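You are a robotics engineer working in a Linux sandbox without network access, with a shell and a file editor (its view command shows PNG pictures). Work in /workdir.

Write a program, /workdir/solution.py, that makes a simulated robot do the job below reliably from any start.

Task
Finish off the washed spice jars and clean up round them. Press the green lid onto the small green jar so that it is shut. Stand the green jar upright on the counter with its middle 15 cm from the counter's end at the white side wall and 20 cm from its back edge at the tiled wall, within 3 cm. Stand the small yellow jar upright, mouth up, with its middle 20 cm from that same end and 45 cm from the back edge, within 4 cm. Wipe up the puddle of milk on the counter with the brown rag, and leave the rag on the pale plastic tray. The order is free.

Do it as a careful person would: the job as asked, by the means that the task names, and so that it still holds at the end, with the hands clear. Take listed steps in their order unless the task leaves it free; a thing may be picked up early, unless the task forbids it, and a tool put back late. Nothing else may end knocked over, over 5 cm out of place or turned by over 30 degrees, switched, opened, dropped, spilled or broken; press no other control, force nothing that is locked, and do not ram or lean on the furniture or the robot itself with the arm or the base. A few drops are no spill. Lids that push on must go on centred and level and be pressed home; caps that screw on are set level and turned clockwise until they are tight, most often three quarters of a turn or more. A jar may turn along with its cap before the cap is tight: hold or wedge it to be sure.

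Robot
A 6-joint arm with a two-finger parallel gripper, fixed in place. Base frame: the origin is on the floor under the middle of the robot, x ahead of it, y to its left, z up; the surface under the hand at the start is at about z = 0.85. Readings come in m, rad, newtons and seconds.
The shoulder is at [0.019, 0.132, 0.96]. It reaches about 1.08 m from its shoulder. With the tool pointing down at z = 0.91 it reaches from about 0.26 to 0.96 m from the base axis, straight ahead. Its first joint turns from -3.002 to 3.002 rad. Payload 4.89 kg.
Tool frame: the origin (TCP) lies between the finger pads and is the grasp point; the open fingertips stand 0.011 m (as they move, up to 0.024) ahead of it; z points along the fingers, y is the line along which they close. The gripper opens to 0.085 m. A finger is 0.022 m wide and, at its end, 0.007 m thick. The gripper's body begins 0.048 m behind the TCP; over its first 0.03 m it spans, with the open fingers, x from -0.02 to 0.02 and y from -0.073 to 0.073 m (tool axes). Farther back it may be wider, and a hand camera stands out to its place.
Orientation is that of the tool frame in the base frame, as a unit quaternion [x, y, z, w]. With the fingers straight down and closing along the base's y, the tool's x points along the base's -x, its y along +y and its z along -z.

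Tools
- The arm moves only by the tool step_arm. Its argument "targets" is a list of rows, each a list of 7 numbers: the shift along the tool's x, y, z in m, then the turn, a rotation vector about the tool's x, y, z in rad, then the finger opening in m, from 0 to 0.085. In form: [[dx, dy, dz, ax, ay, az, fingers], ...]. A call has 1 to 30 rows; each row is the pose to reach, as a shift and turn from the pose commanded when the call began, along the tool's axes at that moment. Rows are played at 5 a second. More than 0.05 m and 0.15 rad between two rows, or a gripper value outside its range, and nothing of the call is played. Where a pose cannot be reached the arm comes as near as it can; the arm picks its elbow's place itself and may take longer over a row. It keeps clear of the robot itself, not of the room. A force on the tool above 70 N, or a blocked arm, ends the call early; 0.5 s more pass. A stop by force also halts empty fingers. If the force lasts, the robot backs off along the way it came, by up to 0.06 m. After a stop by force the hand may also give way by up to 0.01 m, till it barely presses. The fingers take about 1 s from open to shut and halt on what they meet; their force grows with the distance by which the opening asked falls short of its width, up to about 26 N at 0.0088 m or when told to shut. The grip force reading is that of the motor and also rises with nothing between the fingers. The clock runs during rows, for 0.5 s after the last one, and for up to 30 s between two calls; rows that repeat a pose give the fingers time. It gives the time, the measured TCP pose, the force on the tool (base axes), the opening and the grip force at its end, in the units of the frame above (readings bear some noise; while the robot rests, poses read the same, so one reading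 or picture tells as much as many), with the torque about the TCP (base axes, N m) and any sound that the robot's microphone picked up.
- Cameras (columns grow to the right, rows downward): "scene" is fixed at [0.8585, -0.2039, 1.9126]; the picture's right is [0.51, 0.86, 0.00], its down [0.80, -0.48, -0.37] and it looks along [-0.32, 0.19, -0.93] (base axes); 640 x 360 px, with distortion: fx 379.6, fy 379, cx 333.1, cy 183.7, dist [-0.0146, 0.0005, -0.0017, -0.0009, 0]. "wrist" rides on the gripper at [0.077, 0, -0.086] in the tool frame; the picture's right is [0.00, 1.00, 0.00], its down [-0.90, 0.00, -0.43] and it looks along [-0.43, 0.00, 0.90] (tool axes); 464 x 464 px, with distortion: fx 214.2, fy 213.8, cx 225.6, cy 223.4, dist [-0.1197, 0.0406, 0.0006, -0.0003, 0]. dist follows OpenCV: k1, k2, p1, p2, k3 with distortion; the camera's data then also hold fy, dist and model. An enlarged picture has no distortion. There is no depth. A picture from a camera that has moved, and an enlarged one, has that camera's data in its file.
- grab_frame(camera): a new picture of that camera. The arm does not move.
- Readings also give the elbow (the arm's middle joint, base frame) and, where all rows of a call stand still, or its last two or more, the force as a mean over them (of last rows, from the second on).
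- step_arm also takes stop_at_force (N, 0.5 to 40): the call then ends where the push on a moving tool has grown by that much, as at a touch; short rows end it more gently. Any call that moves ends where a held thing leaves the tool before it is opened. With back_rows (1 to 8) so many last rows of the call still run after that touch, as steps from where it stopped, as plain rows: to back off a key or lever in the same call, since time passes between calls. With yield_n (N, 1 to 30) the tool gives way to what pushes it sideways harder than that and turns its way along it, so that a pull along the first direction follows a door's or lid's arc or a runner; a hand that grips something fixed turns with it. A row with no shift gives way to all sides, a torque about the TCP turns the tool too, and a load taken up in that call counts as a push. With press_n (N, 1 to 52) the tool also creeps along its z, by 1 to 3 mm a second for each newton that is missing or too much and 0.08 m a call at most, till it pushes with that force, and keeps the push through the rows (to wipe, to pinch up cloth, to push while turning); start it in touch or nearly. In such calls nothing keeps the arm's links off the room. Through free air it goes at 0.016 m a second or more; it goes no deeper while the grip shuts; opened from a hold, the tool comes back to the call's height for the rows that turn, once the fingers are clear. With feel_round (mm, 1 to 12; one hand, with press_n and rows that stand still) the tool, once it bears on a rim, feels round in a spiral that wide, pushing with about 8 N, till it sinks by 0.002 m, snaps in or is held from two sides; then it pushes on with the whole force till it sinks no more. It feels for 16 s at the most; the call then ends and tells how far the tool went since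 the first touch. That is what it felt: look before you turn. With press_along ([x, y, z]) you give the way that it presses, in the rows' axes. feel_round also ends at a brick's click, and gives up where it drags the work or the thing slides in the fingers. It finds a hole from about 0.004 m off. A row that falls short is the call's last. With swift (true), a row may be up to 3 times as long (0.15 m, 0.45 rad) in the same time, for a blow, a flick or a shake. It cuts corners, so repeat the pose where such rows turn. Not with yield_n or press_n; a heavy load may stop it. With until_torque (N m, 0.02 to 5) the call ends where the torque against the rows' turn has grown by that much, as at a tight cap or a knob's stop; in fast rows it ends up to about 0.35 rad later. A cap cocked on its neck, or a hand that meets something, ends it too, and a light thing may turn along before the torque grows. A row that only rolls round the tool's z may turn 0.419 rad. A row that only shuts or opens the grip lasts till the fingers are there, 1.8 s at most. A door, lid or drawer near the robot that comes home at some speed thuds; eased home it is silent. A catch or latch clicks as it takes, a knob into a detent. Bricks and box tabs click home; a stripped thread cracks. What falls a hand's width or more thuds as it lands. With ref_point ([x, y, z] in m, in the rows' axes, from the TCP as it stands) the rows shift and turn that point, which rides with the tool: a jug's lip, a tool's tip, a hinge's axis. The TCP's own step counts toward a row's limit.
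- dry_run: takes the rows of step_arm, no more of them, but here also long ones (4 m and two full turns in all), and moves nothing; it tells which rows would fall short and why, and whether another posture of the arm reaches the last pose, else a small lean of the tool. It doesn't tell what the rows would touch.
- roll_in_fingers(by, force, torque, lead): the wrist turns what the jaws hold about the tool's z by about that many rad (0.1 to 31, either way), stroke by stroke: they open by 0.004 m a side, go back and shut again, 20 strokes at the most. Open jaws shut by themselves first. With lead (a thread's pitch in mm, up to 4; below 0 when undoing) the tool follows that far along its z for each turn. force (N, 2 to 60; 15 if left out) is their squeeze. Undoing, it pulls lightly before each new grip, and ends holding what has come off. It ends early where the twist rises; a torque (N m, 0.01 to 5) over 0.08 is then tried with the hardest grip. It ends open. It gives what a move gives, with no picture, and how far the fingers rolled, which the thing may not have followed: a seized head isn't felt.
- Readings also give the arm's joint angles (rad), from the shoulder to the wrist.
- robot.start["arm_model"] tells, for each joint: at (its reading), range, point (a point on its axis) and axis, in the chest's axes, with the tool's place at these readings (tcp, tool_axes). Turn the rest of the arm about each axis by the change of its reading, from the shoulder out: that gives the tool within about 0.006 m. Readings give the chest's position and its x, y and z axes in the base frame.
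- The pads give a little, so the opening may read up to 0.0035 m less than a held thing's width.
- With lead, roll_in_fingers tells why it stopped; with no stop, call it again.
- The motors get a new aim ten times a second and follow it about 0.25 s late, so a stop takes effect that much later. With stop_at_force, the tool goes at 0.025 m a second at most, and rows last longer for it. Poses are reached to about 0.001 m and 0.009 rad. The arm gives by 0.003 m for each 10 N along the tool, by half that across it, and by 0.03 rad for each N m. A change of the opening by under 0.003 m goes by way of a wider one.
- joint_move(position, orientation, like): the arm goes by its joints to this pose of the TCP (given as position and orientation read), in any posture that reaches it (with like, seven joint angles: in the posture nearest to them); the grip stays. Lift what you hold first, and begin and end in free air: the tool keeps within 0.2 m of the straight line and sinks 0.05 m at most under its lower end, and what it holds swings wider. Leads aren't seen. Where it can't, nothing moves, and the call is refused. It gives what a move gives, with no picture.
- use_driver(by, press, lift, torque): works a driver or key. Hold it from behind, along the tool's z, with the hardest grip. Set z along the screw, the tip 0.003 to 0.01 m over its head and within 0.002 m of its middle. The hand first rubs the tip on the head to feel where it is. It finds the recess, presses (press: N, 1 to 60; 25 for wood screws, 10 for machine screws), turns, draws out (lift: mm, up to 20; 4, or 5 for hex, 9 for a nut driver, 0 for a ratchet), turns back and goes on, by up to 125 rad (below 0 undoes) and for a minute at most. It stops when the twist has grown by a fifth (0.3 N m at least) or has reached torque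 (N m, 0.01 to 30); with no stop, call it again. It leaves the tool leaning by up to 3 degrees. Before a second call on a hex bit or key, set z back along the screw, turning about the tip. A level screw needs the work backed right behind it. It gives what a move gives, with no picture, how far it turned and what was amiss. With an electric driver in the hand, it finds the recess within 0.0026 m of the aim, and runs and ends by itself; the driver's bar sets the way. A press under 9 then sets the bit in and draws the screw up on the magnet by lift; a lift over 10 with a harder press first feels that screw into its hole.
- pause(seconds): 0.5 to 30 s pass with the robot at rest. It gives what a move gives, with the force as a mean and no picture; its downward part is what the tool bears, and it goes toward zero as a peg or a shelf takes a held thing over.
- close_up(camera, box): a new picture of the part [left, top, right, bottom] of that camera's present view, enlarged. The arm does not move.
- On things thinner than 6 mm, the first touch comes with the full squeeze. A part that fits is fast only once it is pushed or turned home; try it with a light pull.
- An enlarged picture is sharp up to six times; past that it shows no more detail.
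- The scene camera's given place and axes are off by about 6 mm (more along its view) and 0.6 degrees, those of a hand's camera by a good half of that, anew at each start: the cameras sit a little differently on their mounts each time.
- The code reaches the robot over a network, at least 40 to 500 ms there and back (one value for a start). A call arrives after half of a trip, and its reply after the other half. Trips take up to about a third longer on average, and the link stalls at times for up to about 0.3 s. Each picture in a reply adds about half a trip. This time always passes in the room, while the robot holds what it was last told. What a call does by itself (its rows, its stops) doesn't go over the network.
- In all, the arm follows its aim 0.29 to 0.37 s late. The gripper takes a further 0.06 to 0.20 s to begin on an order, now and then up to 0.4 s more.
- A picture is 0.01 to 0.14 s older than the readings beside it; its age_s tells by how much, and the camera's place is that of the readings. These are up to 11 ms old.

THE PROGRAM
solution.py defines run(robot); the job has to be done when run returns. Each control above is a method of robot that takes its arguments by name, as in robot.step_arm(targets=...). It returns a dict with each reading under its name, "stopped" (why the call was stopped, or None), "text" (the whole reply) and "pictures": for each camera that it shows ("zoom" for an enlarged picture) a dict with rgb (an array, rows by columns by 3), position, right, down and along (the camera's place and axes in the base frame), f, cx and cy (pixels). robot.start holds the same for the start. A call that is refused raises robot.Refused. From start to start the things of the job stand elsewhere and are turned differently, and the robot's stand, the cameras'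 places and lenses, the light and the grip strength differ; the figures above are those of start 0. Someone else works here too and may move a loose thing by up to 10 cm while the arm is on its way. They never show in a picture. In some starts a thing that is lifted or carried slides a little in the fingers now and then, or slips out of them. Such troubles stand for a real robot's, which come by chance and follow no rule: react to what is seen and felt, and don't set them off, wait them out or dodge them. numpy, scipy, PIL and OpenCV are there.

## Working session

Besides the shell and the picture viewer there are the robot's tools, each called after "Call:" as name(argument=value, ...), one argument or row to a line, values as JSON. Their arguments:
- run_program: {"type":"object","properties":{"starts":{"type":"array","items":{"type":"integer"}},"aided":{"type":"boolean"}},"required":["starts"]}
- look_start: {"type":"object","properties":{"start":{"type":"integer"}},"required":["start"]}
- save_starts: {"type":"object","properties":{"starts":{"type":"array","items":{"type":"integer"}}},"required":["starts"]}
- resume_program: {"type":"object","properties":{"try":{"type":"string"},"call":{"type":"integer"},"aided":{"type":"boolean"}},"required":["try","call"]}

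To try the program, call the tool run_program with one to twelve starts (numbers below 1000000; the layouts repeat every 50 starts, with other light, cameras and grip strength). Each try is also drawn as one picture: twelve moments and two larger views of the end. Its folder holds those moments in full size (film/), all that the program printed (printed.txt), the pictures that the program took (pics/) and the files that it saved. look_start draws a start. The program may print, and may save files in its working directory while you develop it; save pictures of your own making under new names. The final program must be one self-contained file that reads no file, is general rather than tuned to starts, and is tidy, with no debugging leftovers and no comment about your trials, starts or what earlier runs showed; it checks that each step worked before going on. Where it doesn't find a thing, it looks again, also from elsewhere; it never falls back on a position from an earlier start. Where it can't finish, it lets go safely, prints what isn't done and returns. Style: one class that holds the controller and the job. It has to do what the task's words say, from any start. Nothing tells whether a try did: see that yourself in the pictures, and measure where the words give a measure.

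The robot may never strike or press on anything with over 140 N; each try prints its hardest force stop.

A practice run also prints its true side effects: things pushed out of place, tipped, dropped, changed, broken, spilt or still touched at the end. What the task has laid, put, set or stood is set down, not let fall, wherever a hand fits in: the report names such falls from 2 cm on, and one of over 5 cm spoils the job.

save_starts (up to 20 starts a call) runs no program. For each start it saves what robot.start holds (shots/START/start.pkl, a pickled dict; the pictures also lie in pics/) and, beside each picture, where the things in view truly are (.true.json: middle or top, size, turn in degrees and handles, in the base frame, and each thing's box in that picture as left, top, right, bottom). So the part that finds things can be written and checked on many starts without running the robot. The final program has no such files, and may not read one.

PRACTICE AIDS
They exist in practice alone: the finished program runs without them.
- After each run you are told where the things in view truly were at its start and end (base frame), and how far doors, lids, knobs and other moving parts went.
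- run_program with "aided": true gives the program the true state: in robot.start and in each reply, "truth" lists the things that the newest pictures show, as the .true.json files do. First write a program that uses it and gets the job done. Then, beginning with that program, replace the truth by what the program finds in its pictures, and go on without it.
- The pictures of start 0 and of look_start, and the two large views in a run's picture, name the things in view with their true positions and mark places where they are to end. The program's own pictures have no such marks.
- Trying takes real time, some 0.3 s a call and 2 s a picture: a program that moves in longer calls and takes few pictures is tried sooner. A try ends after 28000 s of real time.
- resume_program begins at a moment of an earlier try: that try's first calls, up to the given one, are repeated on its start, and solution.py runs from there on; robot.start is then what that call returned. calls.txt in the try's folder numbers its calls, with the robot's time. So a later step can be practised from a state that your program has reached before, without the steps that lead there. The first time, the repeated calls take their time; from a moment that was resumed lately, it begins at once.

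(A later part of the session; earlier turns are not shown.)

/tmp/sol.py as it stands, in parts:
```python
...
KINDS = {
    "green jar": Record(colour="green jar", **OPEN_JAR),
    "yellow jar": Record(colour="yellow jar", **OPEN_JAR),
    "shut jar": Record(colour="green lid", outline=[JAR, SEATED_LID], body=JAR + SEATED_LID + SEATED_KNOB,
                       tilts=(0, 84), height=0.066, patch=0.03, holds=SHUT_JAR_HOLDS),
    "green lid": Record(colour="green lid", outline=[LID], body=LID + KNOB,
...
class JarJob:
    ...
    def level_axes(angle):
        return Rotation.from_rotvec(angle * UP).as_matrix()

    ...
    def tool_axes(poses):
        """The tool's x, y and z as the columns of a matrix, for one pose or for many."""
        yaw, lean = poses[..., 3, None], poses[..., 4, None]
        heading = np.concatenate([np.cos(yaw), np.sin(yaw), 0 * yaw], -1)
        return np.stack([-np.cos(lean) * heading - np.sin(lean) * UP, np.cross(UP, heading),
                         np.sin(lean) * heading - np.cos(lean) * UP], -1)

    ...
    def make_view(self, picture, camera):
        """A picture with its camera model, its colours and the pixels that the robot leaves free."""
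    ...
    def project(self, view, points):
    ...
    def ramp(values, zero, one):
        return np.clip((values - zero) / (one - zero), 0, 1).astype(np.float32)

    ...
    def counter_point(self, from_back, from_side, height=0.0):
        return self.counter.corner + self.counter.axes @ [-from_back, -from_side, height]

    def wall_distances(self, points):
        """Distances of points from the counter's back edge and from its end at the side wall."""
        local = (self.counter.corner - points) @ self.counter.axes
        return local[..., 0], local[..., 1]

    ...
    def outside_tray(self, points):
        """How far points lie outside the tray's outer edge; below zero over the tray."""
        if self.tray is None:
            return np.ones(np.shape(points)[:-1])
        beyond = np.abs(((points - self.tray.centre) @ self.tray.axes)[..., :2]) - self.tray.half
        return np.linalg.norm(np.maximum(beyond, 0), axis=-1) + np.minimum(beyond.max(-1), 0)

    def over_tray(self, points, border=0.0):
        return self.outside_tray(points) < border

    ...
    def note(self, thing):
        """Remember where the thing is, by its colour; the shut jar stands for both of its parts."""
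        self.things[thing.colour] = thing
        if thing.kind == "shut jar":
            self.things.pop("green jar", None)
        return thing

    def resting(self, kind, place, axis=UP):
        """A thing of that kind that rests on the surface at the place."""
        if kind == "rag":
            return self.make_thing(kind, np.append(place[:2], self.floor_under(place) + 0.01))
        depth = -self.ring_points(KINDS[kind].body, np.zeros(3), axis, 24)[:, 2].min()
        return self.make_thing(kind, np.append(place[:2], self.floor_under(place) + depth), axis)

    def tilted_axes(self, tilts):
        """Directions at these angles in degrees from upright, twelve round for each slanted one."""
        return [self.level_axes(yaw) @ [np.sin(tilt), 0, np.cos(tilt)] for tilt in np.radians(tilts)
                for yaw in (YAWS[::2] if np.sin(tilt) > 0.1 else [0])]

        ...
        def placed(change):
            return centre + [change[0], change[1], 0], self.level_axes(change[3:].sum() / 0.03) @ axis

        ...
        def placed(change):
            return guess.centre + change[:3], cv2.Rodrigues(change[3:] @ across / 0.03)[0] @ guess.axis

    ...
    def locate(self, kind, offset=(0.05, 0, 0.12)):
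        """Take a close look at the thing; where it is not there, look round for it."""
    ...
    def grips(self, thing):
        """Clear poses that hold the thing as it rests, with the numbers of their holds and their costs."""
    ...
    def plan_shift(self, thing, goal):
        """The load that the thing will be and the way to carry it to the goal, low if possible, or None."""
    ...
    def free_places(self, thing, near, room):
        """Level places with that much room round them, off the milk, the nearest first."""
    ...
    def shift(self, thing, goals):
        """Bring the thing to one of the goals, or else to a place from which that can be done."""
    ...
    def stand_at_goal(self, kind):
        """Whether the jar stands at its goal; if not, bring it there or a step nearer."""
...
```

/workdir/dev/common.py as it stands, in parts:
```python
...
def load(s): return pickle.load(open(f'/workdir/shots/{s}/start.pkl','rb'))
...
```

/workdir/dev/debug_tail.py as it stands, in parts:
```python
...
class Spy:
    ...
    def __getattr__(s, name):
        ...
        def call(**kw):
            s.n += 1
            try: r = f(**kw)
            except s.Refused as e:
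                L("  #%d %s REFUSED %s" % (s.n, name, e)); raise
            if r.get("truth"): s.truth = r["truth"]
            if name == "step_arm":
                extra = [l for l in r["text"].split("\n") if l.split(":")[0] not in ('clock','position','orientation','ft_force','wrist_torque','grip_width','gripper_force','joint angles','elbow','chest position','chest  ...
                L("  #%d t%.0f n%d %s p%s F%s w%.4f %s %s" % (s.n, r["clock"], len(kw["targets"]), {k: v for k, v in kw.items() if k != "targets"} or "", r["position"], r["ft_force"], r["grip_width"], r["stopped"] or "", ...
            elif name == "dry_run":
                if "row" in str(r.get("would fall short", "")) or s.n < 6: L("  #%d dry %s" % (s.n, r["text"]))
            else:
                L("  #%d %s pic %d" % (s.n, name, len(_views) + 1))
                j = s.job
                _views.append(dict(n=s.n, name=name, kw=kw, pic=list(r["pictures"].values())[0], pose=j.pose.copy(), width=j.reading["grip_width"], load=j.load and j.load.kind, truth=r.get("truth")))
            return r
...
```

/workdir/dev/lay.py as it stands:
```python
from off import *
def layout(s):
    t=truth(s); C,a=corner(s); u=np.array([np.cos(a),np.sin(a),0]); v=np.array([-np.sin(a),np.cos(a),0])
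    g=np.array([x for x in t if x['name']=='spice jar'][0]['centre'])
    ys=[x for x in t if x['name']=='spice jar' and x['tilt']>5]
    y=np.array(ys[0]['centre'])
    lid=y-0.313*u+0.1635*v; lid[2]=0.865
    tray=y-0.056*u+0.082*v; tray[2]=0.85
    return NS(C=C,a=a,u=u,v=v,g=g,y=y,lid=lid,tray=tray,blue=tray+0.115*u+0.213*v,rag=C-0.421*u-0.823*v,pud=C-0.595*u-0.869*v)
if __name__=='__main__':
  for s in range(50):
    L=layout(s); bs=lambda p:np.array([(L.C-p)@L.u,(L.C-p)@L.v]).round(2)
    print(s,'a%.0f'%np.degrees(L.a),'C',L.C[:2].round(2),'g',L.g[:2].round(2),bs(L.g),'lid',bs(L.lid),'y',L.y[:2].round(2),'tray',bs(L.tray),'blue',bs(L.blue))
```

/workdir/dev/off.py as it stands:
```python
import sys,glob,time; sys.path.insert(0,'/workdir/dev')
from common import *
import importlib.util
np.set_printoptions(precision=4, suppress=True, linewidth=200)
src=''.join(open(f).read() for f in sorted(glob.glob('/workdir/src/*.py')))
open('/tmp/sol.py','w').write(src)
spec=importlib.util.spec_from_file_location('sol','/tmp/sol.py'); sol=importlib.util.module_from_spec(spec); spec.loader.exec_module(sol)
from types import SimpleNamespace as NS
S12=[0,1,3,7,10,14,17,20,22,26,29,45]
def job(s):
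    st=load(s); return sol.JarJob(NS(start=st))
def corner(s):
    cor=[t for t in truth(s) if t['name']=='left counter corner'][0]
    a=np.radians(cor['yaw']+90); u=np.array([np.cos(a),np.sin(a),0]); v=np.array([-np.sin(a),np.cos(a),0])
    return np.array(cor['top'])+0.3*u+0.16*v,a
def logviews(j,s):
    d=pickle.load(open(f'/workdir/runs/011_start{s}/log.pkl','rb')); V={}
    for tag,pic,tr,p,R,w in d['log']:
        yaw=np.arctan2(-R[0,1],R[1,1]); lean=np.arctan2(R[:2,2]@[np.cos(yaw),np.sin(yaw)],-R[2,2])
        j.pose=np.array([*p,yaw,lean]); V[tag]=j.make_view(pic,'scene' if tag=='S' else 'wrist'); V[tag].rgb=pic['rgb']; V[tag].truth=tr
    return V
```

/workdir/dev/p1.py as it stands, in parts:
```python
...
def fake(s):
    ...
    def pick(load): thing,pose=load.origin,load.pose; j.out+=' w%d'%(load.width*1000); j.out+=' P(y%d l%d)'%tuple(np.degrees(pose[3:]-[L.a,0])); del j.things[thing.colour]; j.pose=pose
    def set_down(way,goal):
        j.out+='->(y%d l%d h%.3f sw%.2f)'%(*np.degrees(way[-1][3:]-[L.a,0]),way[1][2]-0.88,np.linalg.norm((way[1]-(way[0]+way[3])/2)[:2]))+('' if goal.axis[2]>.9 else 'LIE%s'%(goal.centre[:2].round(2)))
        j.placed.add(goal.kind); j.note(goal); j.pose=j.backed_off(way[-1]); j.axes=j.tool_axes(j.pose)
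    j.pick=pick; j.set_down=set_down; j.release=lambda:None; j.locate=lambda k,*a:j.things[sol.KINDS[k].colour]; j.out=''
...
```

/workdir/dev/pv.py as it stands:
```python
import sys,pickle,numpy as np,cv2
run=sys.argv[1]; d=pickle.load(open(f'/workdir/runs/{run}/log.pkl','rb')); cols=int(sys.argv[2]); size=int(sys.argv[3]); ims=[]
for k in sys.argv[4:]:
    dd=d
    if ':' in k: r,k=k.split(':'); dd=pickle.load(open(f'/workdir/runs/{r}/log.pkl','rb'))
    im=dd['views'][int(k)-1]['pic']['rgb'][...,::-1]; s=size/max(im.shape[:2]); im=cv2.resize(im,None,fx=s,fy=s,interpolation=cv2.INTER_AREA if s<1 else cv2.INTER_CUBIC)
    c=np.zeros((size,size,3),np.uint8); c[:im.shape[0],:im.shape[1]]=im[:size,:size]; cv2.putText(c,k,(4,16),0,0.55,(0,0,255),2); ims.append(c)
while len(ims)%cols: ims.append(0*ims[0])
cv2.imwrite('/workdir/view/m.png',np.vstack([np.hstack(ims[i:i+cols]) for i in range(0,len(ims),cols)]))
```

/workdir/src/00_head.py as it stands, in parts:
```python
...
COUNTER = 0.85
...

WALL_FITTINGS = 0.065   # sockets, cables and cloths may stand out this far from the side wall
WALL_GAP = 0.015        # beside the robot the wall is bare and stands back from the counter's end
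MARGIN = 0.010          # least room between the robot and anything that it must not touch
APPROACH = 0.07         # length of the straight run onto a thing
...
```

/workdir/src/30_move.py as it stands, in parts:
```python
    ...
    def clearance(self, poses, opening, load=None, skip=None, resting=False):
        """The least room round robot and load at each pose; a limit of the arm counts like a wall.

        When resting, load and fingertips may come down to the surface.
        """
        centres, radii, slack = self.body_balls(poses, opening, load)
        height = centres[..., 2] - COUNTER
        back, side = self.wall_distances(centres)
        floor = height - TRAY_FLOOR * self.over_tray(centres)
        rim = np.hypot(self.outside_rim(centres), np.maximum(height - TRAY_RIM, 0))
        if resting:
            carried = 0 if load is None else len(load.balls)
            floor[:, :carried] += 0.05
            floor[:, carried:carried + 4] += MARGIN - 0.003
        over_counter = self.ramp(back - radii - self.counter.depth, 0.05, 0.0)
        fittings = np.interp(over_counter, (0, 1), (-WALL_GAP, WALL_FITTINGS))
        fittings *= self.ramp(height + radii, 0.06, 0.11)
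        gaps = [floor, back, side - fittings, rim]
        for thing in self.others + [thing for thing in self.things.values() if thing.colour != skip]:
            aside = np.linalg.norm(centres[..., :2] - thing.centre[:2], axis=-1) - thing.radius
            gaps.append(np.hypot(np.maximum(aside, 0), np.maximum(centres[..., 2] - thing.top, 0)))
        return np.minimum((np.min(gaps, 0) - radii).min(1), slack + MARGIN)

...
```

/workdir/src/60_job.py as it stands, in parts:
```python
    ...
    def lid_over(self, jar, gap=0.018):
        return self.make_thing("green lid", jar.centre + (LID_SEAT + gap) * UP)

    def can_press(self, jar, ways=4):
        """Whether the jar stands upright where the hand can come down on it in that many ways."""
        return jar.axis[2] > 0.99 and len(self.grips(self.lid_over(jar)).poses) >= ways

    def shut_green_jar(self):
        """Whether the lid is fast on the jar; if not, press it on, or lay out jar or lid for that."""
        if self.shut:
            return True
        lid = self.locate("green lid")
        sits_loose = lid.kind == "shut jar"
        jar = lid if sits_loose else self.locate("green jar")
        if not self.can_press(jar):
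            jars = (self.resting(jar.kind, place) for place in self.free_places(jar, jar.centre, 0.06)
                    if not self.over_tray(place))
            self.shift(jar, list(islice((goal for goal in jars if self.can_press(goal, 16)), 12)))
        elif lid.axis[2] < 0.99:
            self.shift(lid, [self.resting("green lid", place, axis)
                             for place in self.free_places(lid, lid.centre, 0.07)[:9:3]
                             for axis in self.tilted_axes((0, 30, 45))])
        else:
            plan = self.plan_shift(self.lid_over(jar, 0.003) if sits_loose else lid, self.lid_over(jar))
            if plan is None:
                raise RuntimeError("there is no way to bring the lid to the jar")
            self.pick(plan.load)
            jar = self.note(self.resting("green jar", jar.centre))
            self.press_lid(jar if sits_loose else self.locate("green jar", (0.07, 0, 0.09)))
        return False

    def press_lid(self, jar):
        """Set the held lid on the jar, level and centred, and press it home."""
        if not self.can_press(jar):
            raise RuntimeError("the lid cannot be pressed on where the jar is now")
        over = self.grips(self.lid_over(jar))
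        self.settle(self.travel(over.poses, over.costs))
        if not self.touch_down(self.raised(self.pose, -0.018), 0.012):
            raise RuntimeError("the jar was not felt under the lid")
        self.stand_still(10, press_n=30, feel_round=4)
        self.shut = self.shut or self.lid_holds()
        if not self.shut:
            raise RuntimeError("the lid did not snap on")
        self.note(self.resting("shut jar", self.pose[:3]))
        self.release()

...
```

```bash
cd /workdir/dev && cat > /tmp/t3.py <<'E'
import sys; sys.path.insert(0,'/workdir/dev')
from p1 import *
j,L=fake(25)
lid=j.things['green lid']; P=j.free_places(lid,L.g,0.05)[:25]; p=P[5]
H=np.array(sol.LID_HOLDS)
for yaw in range(0,360,45):
    ax=j.level_axes(np.radians(yaw)+L.a)@[np.sin(np.radians(142)),0,np.cos(np.radians(142))]
    t=j.note(j.resting('green lid',p,ax)); g=j.grips(t); print(yaw,t.centre,H[g.holds,0],np.degrees(g.poses[:,4]).round())
for tilt in (0,30,45,60):
    for ax in j.tilted_axes((tilt,))[::3]:
        t=j.resting('green lid',p,ax); g=j.grips(t); print('goal',tilt,ax.round(2),t.centre[2].round(3),np.unique(H[g.holds,0]))
E
python3 /tmp/t3.py; python3 p1.py 6
```

```text
0 [0.627  0.225  0.8631] [120. 125.] [-22. -17.]
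45 [0.627  0.225  0.8631] [] []
90 [0.627  0.225  0.8631] [] []
135 [0.627  0.225  0.8631] [] []
180 [0.627  0.225  0.8631] [-125. -120. -115. -110. -105. -100.  -95.] [17. 22. 27. 32. 37. 42. 47.]
225 [0.627  0.225  0.8631] [-125. -120. -115. -110. -105. -100.  -95.   85.   90.   95.  100.  105.  110.  115.  120.  125.] [ 17.  22.  27.  32.  37.  42.  47. -57. -52. -47. -42. -37. -32. -27. -22. -17.]
270 [0.627  0.225  0.8631] [] []
315 [0.627  0.225  0.8631] [] []
goal 0 [0. 0. 1.] 0.865 [0.]
goal 30 [0.5  0.   0.87] 0.879 [0.]
goal 30 [0.   0.5  0.87] 0.879 []
goal 30 [-0.5   0.    0.87] 0.879 [0.]
goal 30 [-0.   -0.5   0.87] 0.879 []
goal 45 [0.71 0.   0.71] 0.883 [60. 65. 70. 75. 80. 85. 90.]
goal 45 [0.   0.71 0.71] 0.883 []
goal 45 [-0.71  0.    0.71] 0.883 [-60.   0.]
goal 45 [-0.   -0.71  0.71] 0.883 []
goal 60 [0.87 0.   0.5 ] 0.885 [ 60.  65.  70.  75.  80.  85.  90.  95. 100. 105. 110.]
goal 60 [0.   0.87 0.5 ] 0.885 []
goal 60 [-0.87  0.    0.5 ] 0.885 [-80. -75. -70. -65. -60.]
goal 60 [-0.   -0.87  0.5 ] 0.885 []
6  w54 P(y60 l20)->(y60 l20 h0.032 sw0.00) w14 P(y44 l0) | w53 P(y15 l45)->(y14 l45 h0.018 sw0.00) | w54 P(y-15 l-2)->(y30 l-2 h0.025 sw0.00)LIE[ 0.75 -0.15] w54 P(y-150 l38)->(y-150 l-49 h0.079 sw0.00) | 13.7s
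```

```bash
cd /workdir/dev && cat lay.py; cat > /tmp/t3.py <<'E'
import sys; sys.path.insert(0,'/workdir/dev')
from p1 import *
H=np.array(sol.JAR_HOLDS)
for s in range(50):
    j,L=fake(s); del j.things['green lid']; j.note(j.resting('shut jar',j.counter_point(.2,.15)))
    goal=j.resting('yellow jar',j.counter_point(.45,.2)); g=j.grips(goal); y=j.things['yellow jar']; p=j.grips(y)
    a=np.unique(H[g.holds,0]); b=np.unique(H[p.holds,0])
    print(s,'corner',L.C[:2].round(2),'a %.0f'%np.degrees(L.a),'goal holds',a.min(),a.max(),'pick holds',b[b<0].max() if (b<0).any() else None,b[b>0].min() if (b>0).any() else None,'puddle',np.round(j.wall_distances(L.pud),2),'green',np.round(j.wall_distances(L.g),2),'lid',np.round(j.wall_distances(L.lid),2))
E
python3 /tmp/t3.py | awk 'NR%3==1'; grep -n "slipped" -B12 -A6 ../runs/014_start5/log.txt | cut -c1-220 | head -60
```

```text
from off import *
def layout(s):
    t=truth(s); C,a=corner(s); u=np.array([np.cos(a),np.sin(a),0]); v=np.array([-np.sin(a),np.cos(a),0])
    g=np.array([x for x in t if x['name']=='spice jar'][0]['centre'])
    ys=[x for x in t if x['name']=='spice jar' and x['tilt']>5]
    y=np.array(ys[0]['centre'])
    lid=y-0.313*u+0.1635*v; lid[2]=0.865
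    tray=y-0.056*u+0.082*v; tray[2]=0.85
    return NS(C=C,a=a,u=u,v=v,g=g,y=y,lid=lid,tray=tray,blue=tray+0.115*u+0.213*v,rag=C-0.421*u-0.823*v,pud=C-0.595*u-0.869*v)
if __name__=='__main__':
  for s in range(50):
    L=layout(s); bs=lambda p:np.array([(L.C-p)@L.u,(L.C-p)@L.v]).round(2)
    print(s,'a%.0f'%np.degrees(L.a),'C',L.C[:2].round(2),'g',L.g[:2].round(2),bs(L.g),'lid',bs(L.lid),'y',L.y[:2].round(2),'tray',bs(L.tray),'blue',bs(L.blue))
0 corner [1.1 0.4] a 0 goal holds -60.0 50.0 pick holds -100.0 55.0 puddle [0.6  0.87] green [0.66 0.51] lid [0.71 0.42]
3 corner [1.05 0.4 ] a 0 goal holds -60.0 50.0 pick holds -60.0 30.0 puddle [0.6  0.87] green [0.71 0.16] lid [0.77 0.42]
6 corner [1.15 0.4 ] a 0 goal holds -60.0 50.0 pick holds None 60.0 puddle [0.6  0.87] green [0.54 0.13] lid [0.71 0.42]
9 corner [1.1  0.35] a 0 goal holds -60.0 50.0 pick holds None 85.0 puddle [0.6  0.87] green [0.33 0.23] lid [0.56 0.42]
12 corner [1.1  0.35] a 0 goal holds -60.0 50.0 pick holds None 80.0 puddle [0.6  0.87] green [0.57 0.25] lid [0.59 0.42]
15 corner [1.1  0.45] a 0 goal holds -60.0 50.0 pick holds None 55.0 puddle [0.6  0.87] green [0.62 0.2 ] lid [0.69 0.42]
18 corner [1.1  0.35] a 0 goal holds -60.0 50.0 pick holds -65.0 55.0 puddle [0.6  0.87] green [0.46 0.17] lid [0.72 0.42]
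21 corner [1.1  0.45] a 0 goal holds -60.0 50.0 pick holds None 75.0 puddle [0.6  0.87] green [0.37 0.11] lid [0.57 0.42]
24 corner [1.05 0.35] a 0 goal holds -60.0 50.0 pick holds None 55.0 puddle [0.6  0.87] green [0.64 0.26] lid [0.65 0.36]
27 corner [1.05 0.4 ] a 0 goal holds -60.0 50.0 pick holds None 80.0 puddle [0.6  0.87] green [0.49 0.24] lid [0.53 0.42]
30 corner [1.05 0.4 ] a 0 goal holds -60.0 50.0 pick holds -70.0 30.0 puddle [0.6  0.87] green [0.67 0.2 ] lid [0.74 0.42]
33 corner [1.1 0.4] a 0 goal holds -60.0 50.0 pick holds None 85.0 puddle [0.6  0.87] green [0.37 0.19] lid [0.54 0.42]
36 corner [1.1 0.4] a 0 goal holds -60.0 50.0 pick holds None 85.0 puddle [0.6  0.87] green [0.39 0.2 ] lid [0.53 0.42]
39 corner [1.1 0.4] a 0 goal holds -60.0 50.0 pick holds None 80.0 puddle [0.6  0.87] green [0.28 0.14] lid [0.57 0.42]
42 corner [1.1 0.4] a 0 goal holds -60.0 50.0 pick holds None 60.0 puddle [0.6  0.87] green [0.67 0.23] lid [0.68 0.42]
45 corner [1.15 0.45] a 0 goal holds -60.0 50.0 pick holds None 70.0 puddle [0.6  0.87] green [0.45 0.1 ] lid [0.65 0.38]
48 corner [1.15 0.4 ] a 0 goal holds -60.0 50.0 pick holds None 90.0 puddle [0.6  0.87] green [0.3  0.24] lid [0.57 0.42]
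28-< plan_shift <way=[[ 0.5095 -0.0195  0.9975 -0.7854  0.    ],[ 0.5204  0.0827  0.9975 -0.7854  0.    ],[ 0.5204  0.0827  0.9975 -0.7854  0.    ],[ 0.5313  0.1849  0.9975 -0.7854  0.    ],[ 0.5313  0.1849  0.9645 -0.78
29-> pick <kind=green lid>
30-  #25 t51 n2  p[0.5439, -0.0573, 0.9798] F[0.0, 0.8, -0.1] w0.0503  ['mean force: [0.02, -0.09, -0.07]']
31-  #27 t53 n3  p[0.5096, -0.0203, 0.9571] F[-0.4, 0.7, -0.5] w0.0503  
32-> still_there <kind=green lid centre=[ 0.5095 -0.0195  0.865 ] axis=[0. 0. 1.] top=0.880>
33-  #28 grab_frame pic 10
34-< still_there True  cpu 0.1
35-  #29 t58 n15 {'stop_at_force': 3} p[0.5096, -0.0178, 0.8882] F[0.4, -0.3, 0.5] w0.0503  
36-  #30 t59 n2  p[0.5099, -0.0196, 0.8872] F[0.4, 0.1, 0.3] w0.0503  
37-  #31 t62 n2  p[0.5089, -0.0198, 0.8873] F[-0.1, 0.1, 0.5] w0.0149  ['mean force: [0.05, -0.09, 0.22]']
38-> locate green jar [0.070,0,0.090]
39-  #33 t66 n13  p[0.5812, 0.1351, 0.9713] F[-0.2, 1.4, 0.4] w0.0000 stopped in row 13: the held thing left the tool; the commanded pose is now the measured one ['stopped in row 13: the held thing left the tool; the com
40:< locate RAISED RuntimeError('the green lid slipped out of the fingers')
41-> put_away
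42-  #34 t69 n2  p[0.5812, 0.1352, 0.9713] F[-0.1, 0.2, 0.3] w0.0849  ['mean force: [0.03, 0.2, 0.03]']
43-  #35 t71 n3  p[0.5811, 0.1351, 1.0002] F[0.1, 0.0, -1.2] w0.0849  
44-> locate green jar
45-  #37 t73 n3  p[0.567, 0.1499, 1.0029] F[-0.2, -0.5, 0.8] w0.0849  
46-  #38 grab_frame pic 11
```

```bash
cd /workdir && cat dev/p2.py; python3 dev/pv.py 015_start101 4 300 3 015_start102:3 015_start104:3 015_start106:3 015_start107:3 015_start108:3 015_start109:3 015_start111:3 015_start112:3 015_start113:3 014_start22:3 014_start29:3
```

```text
from p1 import *
for s in map(int,sys.argv[1:]):
    j,L=fake(s)
    while not j.shut_green_jar(): pass
    thing=j.things['green lid']; goal=j.resting('shut jar',j.counter_point(.2,.15))
    picks,puts=j.grips(thing),j.grips(goal)
    costs = (picks.costs[:, None] + puts.costs + 0.1 * np.abs(picks.poses[:, 3, None] - puts.poses[:, 3])+ 0.03 * np.abs(picks.poses[:, 3, None] - j.pose[3]))
    pairs = np.argwhere(picks.holds[:, None] == puts.holds)
    pairs=sorted(pairs, key=lambda pair: costs[tuple(pair)]); print(s,'pairs',len(pairs),'jar',thing.centre,'blue',L.blue)
    seen={}
    for n,(a,b) in enumerate(pairs[:150:2]):
        pick,put=picks.poses[a],puts.poses[b]; load=j.as_load(thing,pick,picks.holds[a]); t=time.time()
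        way=next(j.routes(pick,put,load.width,load,thing.colour),None)
        h=way and round(way[1][2]-min(pick[2],put[2]),3)
        if h not in seen: seen[h]=1; print('   ',2*n,'cost %.2f'%costs[a,b],np.degrees(pick[3:]).round(),np.degrees(put[3:]).round(),'w',load.width,'h',h,'%.1fs'%(time.time()-t),flush=True)
```

View /workdir/view/m.png

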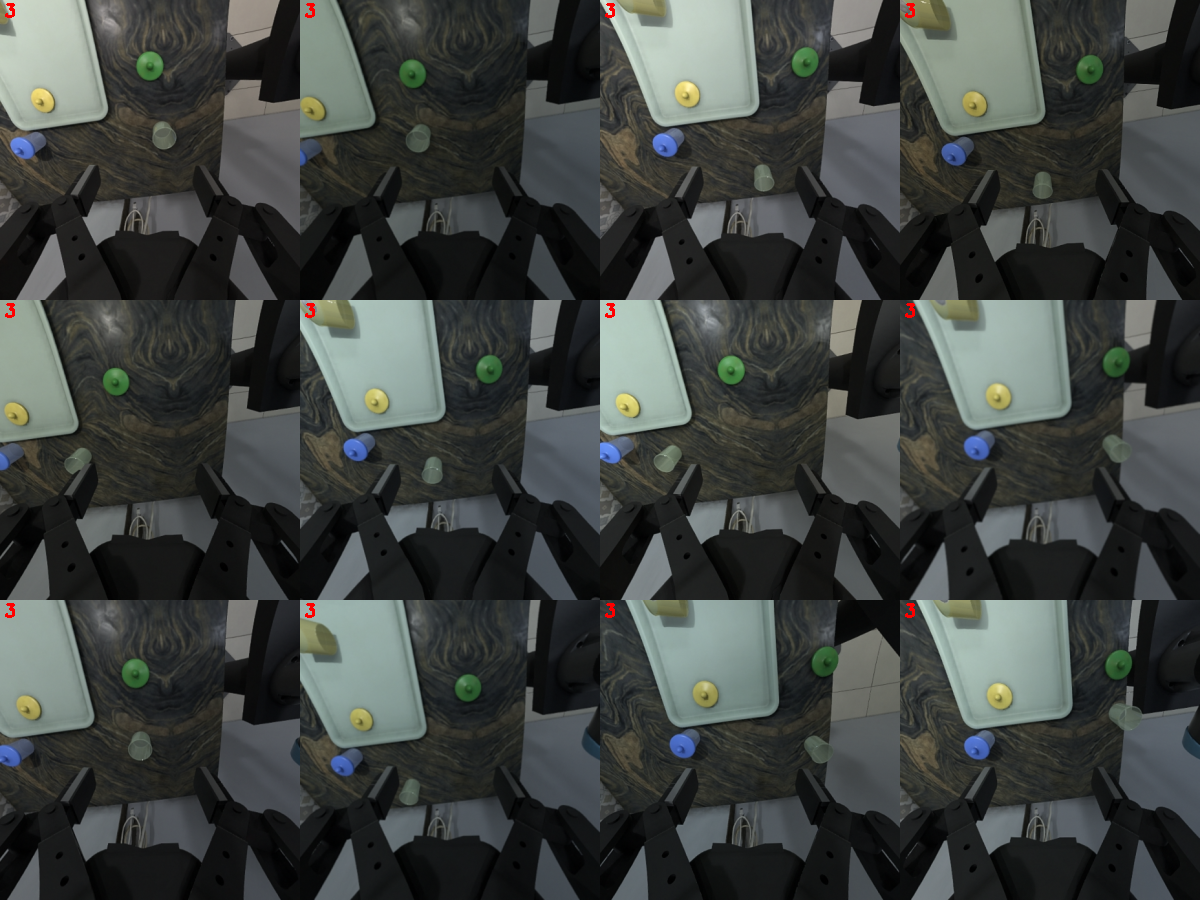

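```bash
cd /workdir && python3 - <<'E'
import cv2,numpy as np,json,glob
ims=[cv2.imread(f'shots/{s}/pics/000_scene.png') for s in (3,6)]
ims=[cv2.resize(i,None,fx=1.0,fy=1.0) for i in ims]
import pickle
d=pickle.load(open('runs/015_start102/log.pkl','rb')); e=[v for v in d['views'] if v['kw']['camera']=='scene'][0]
im=cv2.resize(e['pic']['rgb'][...,::-1],None,fx=2,fy=2,interpolation=cv2.INTER_CUBIC)
cv2.imwrite('view/m.png',im)
for t in json.load(open(glob.glob('shots/2/pics/000_scene.true.json')[0])): print({k:v for k,v in t.items() if k in('name','centre','top','size')})
E
```

```text
Traceback (most recent call last):
  File "<stdin>", line 8, in <module>
AttributeError: 'str' object has no attribute 'items'
```

View /workdir/view/m.png

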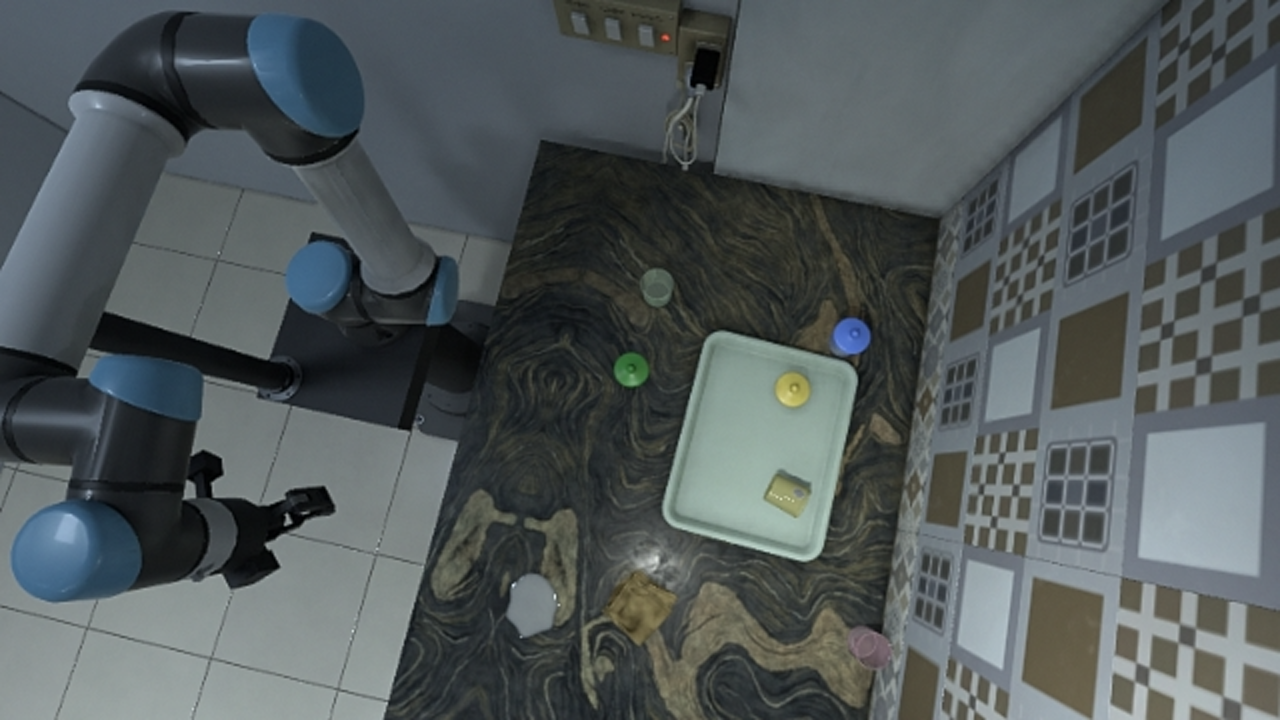

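```bash
cd /workdir/dev && cat > /tmp/t3.py <<'E'
import sys; sys.path.insert(0,'/workdir/dev')
from lay import *
import cv2
ims=[]
for s in range(50):
    j=job(s); C,a=corner(s); u=np.array([np.cos(a),np.sin(a),0]); st=load(s)
    v=j.make_view(st['pictures']['scene'],'scene')
    b,h=np.meshgrid(np.linspace(0.95,-0.05,200),np.linspace(0.6,-0.05,130))
    P=C[None,None]-b[...,None]*u+h[...,None]*np.array([0,0,1.])
    px=j.project(v,P).astype(np.float32); im=cv2.remap(st['pictures']['scene']['rgb'][...,::-1],px,None,cv2.INTER_LINEAR).copy()
    cv2.putText(im,str(s),(2,12),0,0.45,(0,0,255),1); ims.append(im)
ims+= [0*ims[0]]*6
cv2.imwrite('/workdir/view/m.png',np.vstack([np.hstack(ims[i:i+7]) for i in range(0,56,7)]))
E
python3 /tmp/t3.py
```

```text
(no output)
```

View /workdir/view/m.png

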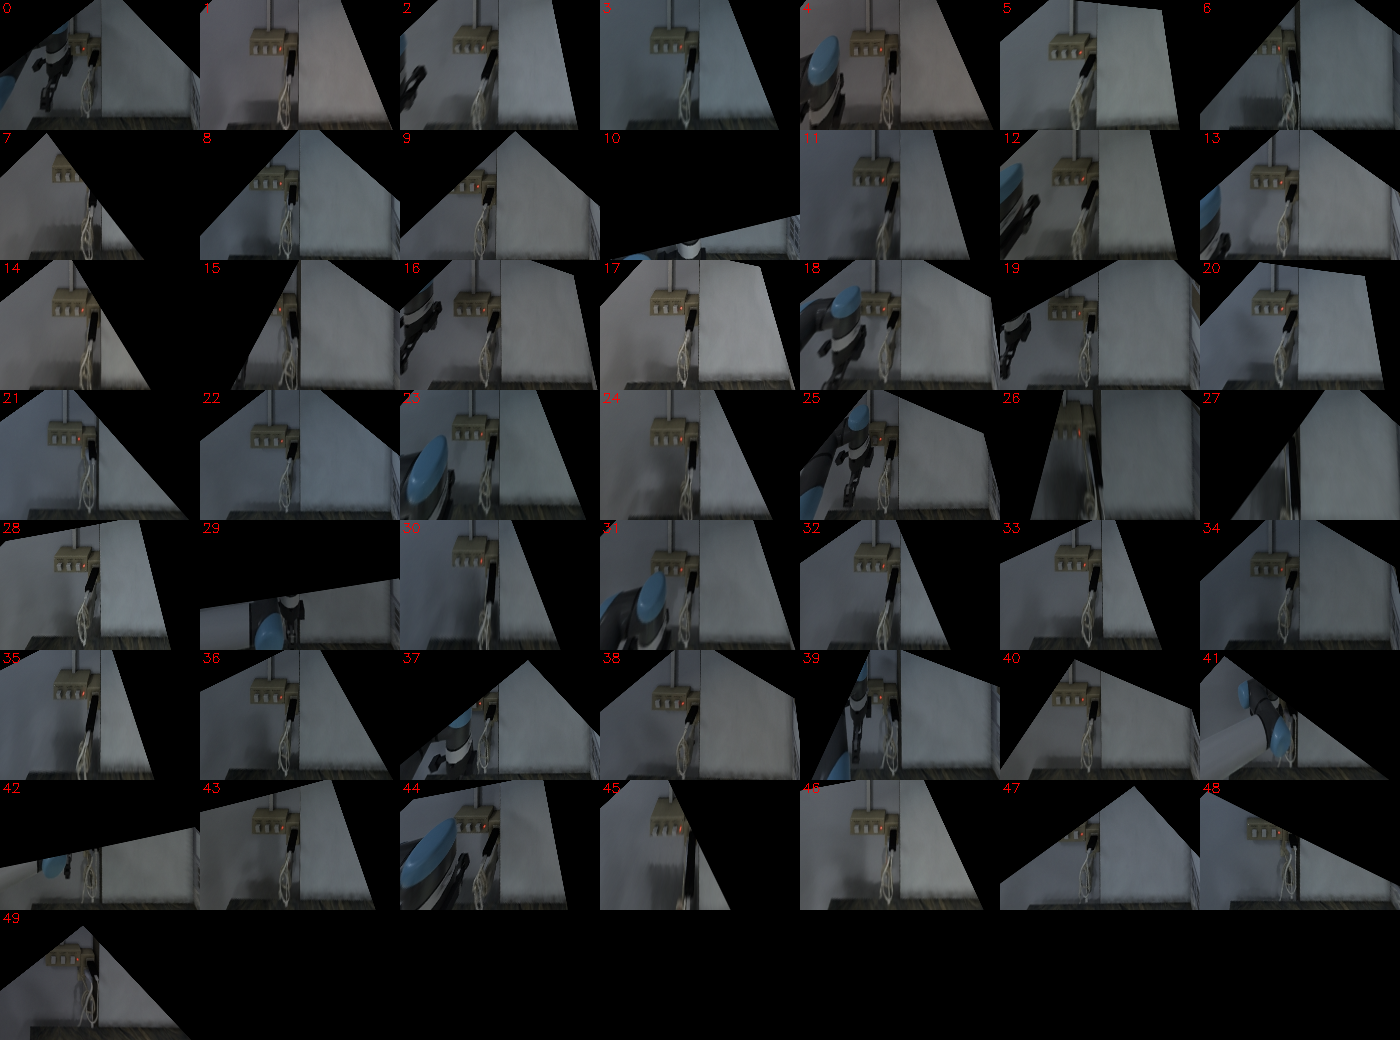

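```bash
cd /workdir && python3 - <<'E'
def sub(path, old, new):
    s=open(path).read(); assert s.count(old)==1,(path,old,s.count(old)); open(path,'w').write(s.replace(old,new))
sub('src/00_head.py','''WALL_FITTINGS = 0.065   # sockets, cables and cloths may stand out this far from the side wall
WALL_GAP = 0.015        # beside the robot the wall is bare and stands back from the counter's end
''','''# The side wall as boxes: from and to what distance from the back edge, above what height over the
# counter, and how far out from the counter's end.
SIDE_WALL = ((0.0, 5.0, -1.0, -0.015),      # the wall itself
             (0.0, 0.80, 0.0, 0.015),       # extra room along the counter
             (0.42, 0.60, 0.06, 0.065),     # the hanging cable
             (0.42, 0.73, 0.26, 0.065))     # switches and socket

''')
sub('src/30_move.py','''        over_counter = self.ramp(back - radii - self.counter.depth, 0.05, 0.0)
        fittings = np.interp(over_counter, (0, 1), (-WALL_GAP, WALL_FITTINGS))
        fittings *= self.ramp(height + radii, 0.06, 0.11)
        gaps = [floor, back, side - fittings, rim]
''','''        gaps = [floor, back, rim]
        for start, end, low, out in SIDE_WALL:
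            beyond = np.maximum([start - back, back - end, low - height, side - out], 0)
            gaps.append(np.linalg.norm(beyond, axis=0))
''')
s=open('src/60_job.py').read()
a=s.index('    def shut_green_jar('); b=s.index('    def press_lid(')
s=s[:a]+'''    def shut_green_jar(self):
        """Whether the lid is fast on the jar; if not, press it on, or lay out lid or jar for that."""
        if self.shut:
            return True
        lid = self.locate("green lid")
        sits_loose = lid.kind == "shut jar"
        if not sits_loose and (lid.axis[2] < 0.99 or lid.top > COUNTER + 0.04):
            self.lay_lid_flat(lid)
            return False
        jar = lid if sits_loose else self.locate("green jar")
        if not self.can_press(jar):
            jars = (self.resting(jar.kind, place) for place in self.free_places(jar, jar.centre, 0.06)
                    if not self.over_tray(place))
            self.shift(jar, list(islice((goal for goal in jars if self.can_press(goal, 16)), 12)))
            return False
        plan = self.plan_shift(self.lid_over(jar, 0.003) if sits_loose else lid, self.lid_over(jar))
        if plan is None:
            raise RuntimeError("there is no way to bring the lid to the jar")
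        self.pick(plan.load)
        jar = self.note(self.resting("green jar", jar.centre))
        self.press_lid(jar if sits_loose else self.locate("green jar", (0.07, 0, 0.09)))
        return False

    def lay_lid_flat(self, lid):
        """Lay a fallen lid knob up; if it is held by its edge, set that down and let it tip flat."""
        places = self.free_places(lid, lid.centre, 0.07)[:40:5]
        self.shift(lid, [self.resting("green lid", place, axis) for tilt in (0, 30, 45, 55)
                         for place in places for axis in self.tilted_axes([tilt])])

'''+s[b:]
open('src/60_job.py','w').write(s)
sub('dev/p1.py',"j.placed.add(goal.kind); j.note(goal);","j.placed.add(goal.kind); j.note(j.resting(goal.kind,goal.centre) if goal.kind=='green lid' and goal.axis[2]>0 else goal);")
sub('dev/p1.py',"'LIE%s'%(goal.centre[:2].round(2))","'LIE%d%s'%(np.degrees(np.arccos(goal.axis[2])),goal.centre[:2].round(2))")
E
cd dev; (timeout 550 python3 p3.py flip 1 24 > /tmp/o0.txt 2>&1 & sleep 2; timeout 550 python3 p3.py tipshut 1 24 > /tmp/o1.txt 2>&1; wait); sed 's/ |.*| / .. /' /tmp/o0.txt | cut -c1-200;  grep -c . /tmp/o1.txt; grep -E "FAIL|LOOP" /tmp/o1.txt | cut -c1-250
```

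```text
15 yaw279  tray0 w63 P(y99 l36)->(y-119 l-60 h0.048 sw0.00)LIE45[0.45 0.13] w14 P(y-120 l0) .. 3.9s
25 yaw330  tray0 FAIL there is no way to bring the green lid to its place 2.2s
37 yaw14  tray0 FAIL there is no way to bring the green lid to its place 1.7s
23 yaw165  tray0 FAIL there is no way to bring the green lid to its place 1.8s
30 yaw22  tray0 FAIL there is no way to bring the green lid to its place 2.3s
6 yaw306  tray0 FAIL there is no way to bring the green lid to its place 2.2s
27 yaw213  tray0 FAIL there is no way to bring the green lid to its place 2.5s
49 yaw302  tray0 FAIL there is no way to bring the green lid to its place 2.4s
3 yaw183  tray0 FAIL there is no way to bring the green lid to its place 2.2s
28 yaw271  tray0 FAIL there is no way to bring the green lid to its place 2.0s
9 yaw53  tray0 FAIL there is no way to bring the green lid to its place 1.7s
33 yaw245  tray0 w63 P(y-114 l-52)->(y0 l45 h0.032 sw0.00)LIE45[0.61 0.18] w14 P(y0 l0) .. 2.8s
16 yaw283  tray0 w63 P(y-76 l-41)->(y0 l45 h0.033 sw0.00)LIE54[0.71 0.16] w54 P(y89 l4)->(y90 l4 h0.032 sw0.00) w14 P(y90 l0) .. 4.2s
24 yaw288  tray0 FAIL there is no way to bring the green lid to its place 2.3s
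0 yaw68  tray1 FAIL there is no way to bring the green lid to its place 2.3s
20 yaw307  tray0 FAIL there is no way to bring the green lid to its place 1.9s
22 yaw355  tray0 FAIL there is no way to bring the green lid to its place 2.0s
7 yaw169  tray0 w63 P(y-10 l41)->(y-149 l-54 h0.033 sw0.00)LIE45[0.61 0.1 ] w14 P(y-150 l0) .. 3.3s
48 yaw98  tray0 FAIL there is no way to bring the green lid to its place 2.1s
35 yaw232  tray0 FAIL there is no way to bring the green lid to its place 2.0s
17 yaw259  tray0 w63 P(y79 l41)->(y-150 l-54 h0.033 sw0.10)LIE45[0.54 0.27] w54 P(y90 l35)->(y90 l35 h0.031 sw0.00) FAIL there is no way to bring the lid to the jar 1.2s
19 yaw101  tray0 FAIL there is no way to bring the green lid to its place 2.0s
47 yaw77  tray0 FAIL there is no way to bring the green lid to its place 2.2s
29 yaw289  tray0 w63 P(y-70 l-52)->(y0 l45 h0.032 sw0.00)LIE45[0.42 0.22] w14 P(y0 l0) .. 11.4s
24
6 yaw183  tray0 at [0.28 0.17] | w53 P(y3 l29)->(y-90 l-54 h0.031 sw0.22) | FAIL there is no way to bring the yellow jar to its place 16.8s
16 yaw259  tray0 at [0.26 0.11] | FAIL there is no way to bring the shut jar to its place 5.9s
24 yaw77  tray0 at [0.36 0.16] | FAIL there is no way to bring the shut jar to its place 6.5s
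0 yaw289  tray0 at [0.19 0.13] | FAIL there is no way to bring the shut jar to its place 6.3s
22 yaw197  tray0 at [0.42 0.13] | FAIL there is no way to bring the shut jar to its place 6.5s
48 yaw297  tray0 at [0.21 0.16] | FAIL there is no way to bring the shut jar to its place 7.1s
17 yaw76  tray0 at [0.24 0.11] | FAIL there is no way to bring the shut jar to its place 6.6s
```

```bash
cd /workdir/dev && cat > /tmp/t3.py <<'E'
import sys; sys.path.insert(0,'/workdir/dev')
from p1 import *
j,L=fake(25); del j.things['green jar']
H=np.array(sol.LID_HOLDS)
p=j.counter_point(0.62,0.35); print(p, j.outside_tray(p))
for yaw in range(0,360,30):
    ax=j.level_axes(np.radians(yaw)+L.a)@[np.sin(np.radians(142)),0,np.cos(np.radians(142))]
    t=j.note(j.resting('green lid',p,ax)); g=j.grips(t); print(yaw,H[g.holds,0])
for tilt in (30,45,55,65):
    for ax in j.tilted_axes((tilt,))[::2]:
        t=j.resting('green lid',p,ax); g=j.grips(t); print('goal',tilt,ax.round(2),t.centre[2].round(3),np.unique(H[g.holds,0]))
j,L=fake(6); del j.things['green lid']; j.note(j.resting('shut jar',j.counter_point(.2,.15)))
H=np.array(sol.JAR_HOLDS); y=j.things['yellow jar']; g=j.grips(y); print(y.centre,H[g.holds,0],np.degrees(g.poses[:,3:]).round().T)
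E
python3 /tmp/t3.py
```

```text
[0.53 0.05 0.85] 0.16621566314960792
0 [ 85.  90.  95. 100. 105. 110. 115. 120. 125.]
30 [-125. -120. -115. -110. -105. -100.  -95.   85.   90.   95.  100.  105.  110.  115.  120.  125.]
60 [-125. -120. -115. -110. -105. -100.  -95.   85.   90.   95.  100.  105.  110.  115.  120.  125.]
90 [-125. -120. -115. -110. -105. -100.  -95.   95.  100.  105.  110.  115.  120.  125.]
120 [-125. -120. -115. -110. -105. -100.  -95.   85.   90.   95.  100.  105.  110.  115.  120.  125.]
150 [-125. -120. -115. -110. -105. -100.  -95.   85.   90.   95.  100.  105.  110.  115.  120.  125.]
180 [-125. -120. -115. -110. -105. -100.  -95.  100.  105.  110.  115.  120.]
210 [-125. -120. -115. -110. -105. -100.  -95.   85.   90.   95.  100.  105.  110.  115.  120.  125.]
240 [-125. -120. -115. -110. -105. -100.  -95.   85.   90.   95.  100.  105.  110.  115.  120.  125.]
270 [-125. -120. -115. -110. -105. -100.  -95.   85.   90.   95.  100.  105.  110.  115.  120.  125.]
300 [-125. -120. -115. -110. -105. -100.  -95.   85.   90.   95.  100.  105.  110.  115.  120.  125.]
330 [-125. -120. -115. -110.   85.   90.   95.  100.  105.  110.  115.  120.  125.]
goal 30 [0.5  0.   0.87] 0.879 [0.]
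goal 30 [0.25 0.43 0.87] 0.879 [0.]
goal 30 [-0.25  0.43  0.87] 0.879 [0.]
goal 30 [-0.5   0.    0.87] 0.879 [0.]
goal 30 [-0.25 -0.43  0.87] 0.879 [0.]
goal 30 [ 0.25 -0.43  0.87] 0.879 [0.]
goal 45 [0.71 0.   0.71] 0.883 [-95. -90. -85. -80. -75. -70. -65. -60.   0.  60.  65.  70.  75.  80.  85.  90.]
goal 45 [0.35 0.61 0.71] 0.883 [-105. -100.  -95.  -90.  -85.  -80.  -75.  -70.  -65.  -60.    0.   60.   65.   70.   75.   80.   85.   90.]
goal 45 [-0.35  0.61  0.71] 0.883 [-105. -100.  -95.  -90.  -85.  -80.  -75.  -70.  -65.  -60.    0.   60.   65.   70.   75.   80.   85.   90.]
goal 45 [-0.71  0.    0.71] 0.883 [-105. -100.  -95.  -90.  -85.  -80.  -75.  -70.  -65.  -60.    0.]
goal 45 [-0.35 -0.61  0.71] 0.883 [-100.  -95.  -90.  -85.  -80.  -75.  -70.  -65.  -60.    0.   60.   65.   70.   75.   80.   85.   90.]
goal 45 [ 0.35 -0.61  0.71] 0.883 [-105. -100.  -95.  -90.  -85.  -80.  -75.  -70.  -65.  -60.    0.   60.   65.   70.   75.   80.   85.   90.]
goal 55 [0.82 0.   0.57] 0.885 [-105. -100.  -95.  -90.  -85.  -80.  -75.  -70.    0.   60.   65.   70.   75.   80.   85.   90.   95.  100.  105.]
goal 55 [0.41 0.71 0.57] 0.885 [-115. -110. -105. -100.  -95.  -90.  -85.  -80.  -75.  -70.  -65.  -60.   60.   65.   70.   75.   80.   85.   90.   95.  100.  105.]
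goal 55 [-0.41  0.71  0.57] 0.885 [-115. -110. -105. -100.  -95.  -90.  -85.  -80.  -75.  -70.  -65.  -60.    0.   60.   65.   70.   75.   80.   85.   90.   95.  100.  105.]
goal 55 [-0.82  0.    0.57] 0.885 [-115. -110. -105. -100.  -95.  -90.  -85.  -80.  -75.  -70.  -65.  -60.]
goal 55 [-0.41 -0.71  0.57] 0.885 [-110. -105. -100.  -95.  -90.  -85.  -80.  -75.  -70.  -65.  -60.    0.   60.   65.   70.   75.   80.   85.   90.   95.  100.  105.]
goal 55 [ 0.41 -0.71  0.57] 0.885 [-115. -110. -105. -100.  -95.  -90.  -85.  -80.  -75.  -70.  -65.  -60.    0.   60.   65.   70.   75.   80.   85.   90.   95.  100.  105.]
goal 65 [0.91 0.   0.42] 0.885 [-115. -110. -105. -100.  -95.  -90.  -85.  -80.   60.   65.   70.   75.   80.   85.   90.   95.  100.  105.  110.  115.]
goal 65 [0.45 0.78 0.42] 0.885 [-125. -120. -115. -110. -105. -100.  -95.  -90.  -85.  -80.  -75.  -70.  -65.  -60.   60.   65.   70.   75.   80.   85.   90.   95.  100.  105.  110.  115.]
goal 65 [-0.45  0.78  0.42] 0.885 [-125. -120. -115. -110. -105. -100.  -95.  -90.  -85.  -80.  -75.  -70.  -65.  -60.   60.   65.   70.   75.   80.   85.   90.   95.  100.  105.  110.  115.]
goal 65 [-0.91  0.    0.42] 0.885 [-125. -120. -115. -110. -105. -100.  -95.  -90.  -85.  -80.  -75.  -70.  -65.  -60.]
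goal 65 [-0.45 -0.78  0.42] 0.885 [-115. -110. -105. -100.  -95.  -90.  -85.  -80.  -75.  -70.  -65.  -60.   60.   65.   70.   75.   80.   85.   90.   95.  100.  105.  110.  115.]
goal 65 [ 0.45 -0.78  0.42] 0.885 [-125. -120. -115. -110. -105. -100.  -95.  -90.  -85.  -80.  -75.  -70.  -65.  -60.   60.   65.   70.   75.   80.   85.   90.   95.  100.  105.  110.  115.]
[ 0.75   -0.184   0.8806] [ 60.  65.  70.  75.  80.  85.  90.  95. 100. 105. 110. 115. 120. 125. 130. 135.] [[-16. -16. -16. -16. -16. -16. -16. -16. -16. -16. -16. -16. -16. -16. -16. -16.]
 [-28. -23. -18. -13.  -8.  -3.   2.   7.  12.  17.  22.  27.  32.  37.  42.  47.]]
```

```bash
cd /workdir/dev && cat > /tmp/t3.py <<'E'
import sys; sys.path.insert(0,'/workdir/dev')
from p1 import *
def spy(j):
    ps=j.plan_shift
    def f(thing,goal):
        t=time.time(); r=ps(thing,goal); a,b=j.grips(thing),j.grips(goal); H=np.array(sol.KINDS[thing.kind].holds)
        c=np.intersect1d(a.holds,b.holds)
        print('   plan',goal.centre.round(2),goal.axis.round(1),'common',H[c,0][[0,-1]],len(c),'ok' if r else 'NO','%.1fs'%(time.time()-t)); return r
    j.plan_shift=f
j,L=fake(6); del j.things['green lid']; del j.things['green jar']; j.note(j.resting('shut jar',j.counter_point(.2,.15))); spy(j)
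j.pose=np.array([0.9,0.3,0.97,-1.57,-0.94]); j.axes=j.tool_axes(j.pose)
j.pose=np.array([0.7,-0.18,1.0,0,0]); j.axes=j.tool_axes(j.pose)
print('yellow',j.things['yellow jar'].centre, j.wall_distances(j.things['yellow jar'].centre), L.tray)
for k in range(2):
    try: j.stand_at_goal('yellow jar')
    except RuntimeError as e: print(e)
print(j.out)
for s,yaw,at in ((16,259,(.26,.11)),(24,77,(.36,.16)),(48,297,(.21,.16)),(22,197,(.42,.13))):
    j,L=fake(s); del j.things['green lid']; j.shut=True; spy(j)
    t=j.note(j.resting('shut jar',j.counter_point(*at),j.level_axes(np.radians(yaw)+L.a)@[np.sin(np.radians(84)),0,np.cos(np.radians(84))]))
    g=j.grips(t); H=np.array(sol.SHUT_JAR_HOLDS); print(s,'picks',H[g.holds,0],'blue',np.round(j.wall_distances(L.blue),2))
    try: j.stand_at_goal('shut jar')
    except RuntimeError as e: print(e)
E
python3 /tmp/t3.py
```

```text
yellow [ 0.75   -0.184   0.8806] (array(0.4), array(0.584)) [ 0.694 -0.102  0.85 ]
   plan [ 0.75 -0.15  0.88] [0.9 0.5 0. ] common [ 60. 135.] 16 ok 0.0s
   plan [0.7  0.2  0.88] [0. 0. 1.] common [-60.  50.] 4 ok 1.1s
 w54 P(y-15 l-2)->(y30 l-2 h0.025 sw0.00)LIE88[ 0.75 -0.15] w54 P(y-150 l38)->(y-150 l-49 h0.079 sw0.00)
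16 picks [-80.] blue [0.28 0.24]
there is no way to bring the shut jar to its place
24 picks [] blue [0.28 0.23]
there is no way to bring the shut jar to its place
48 picks [] blue [0.19 0.29]
there is no way to bring the shut jar to its place
22 picks [] blue [0.4  0.29]
there is no way to bring the shut jar to its place
```

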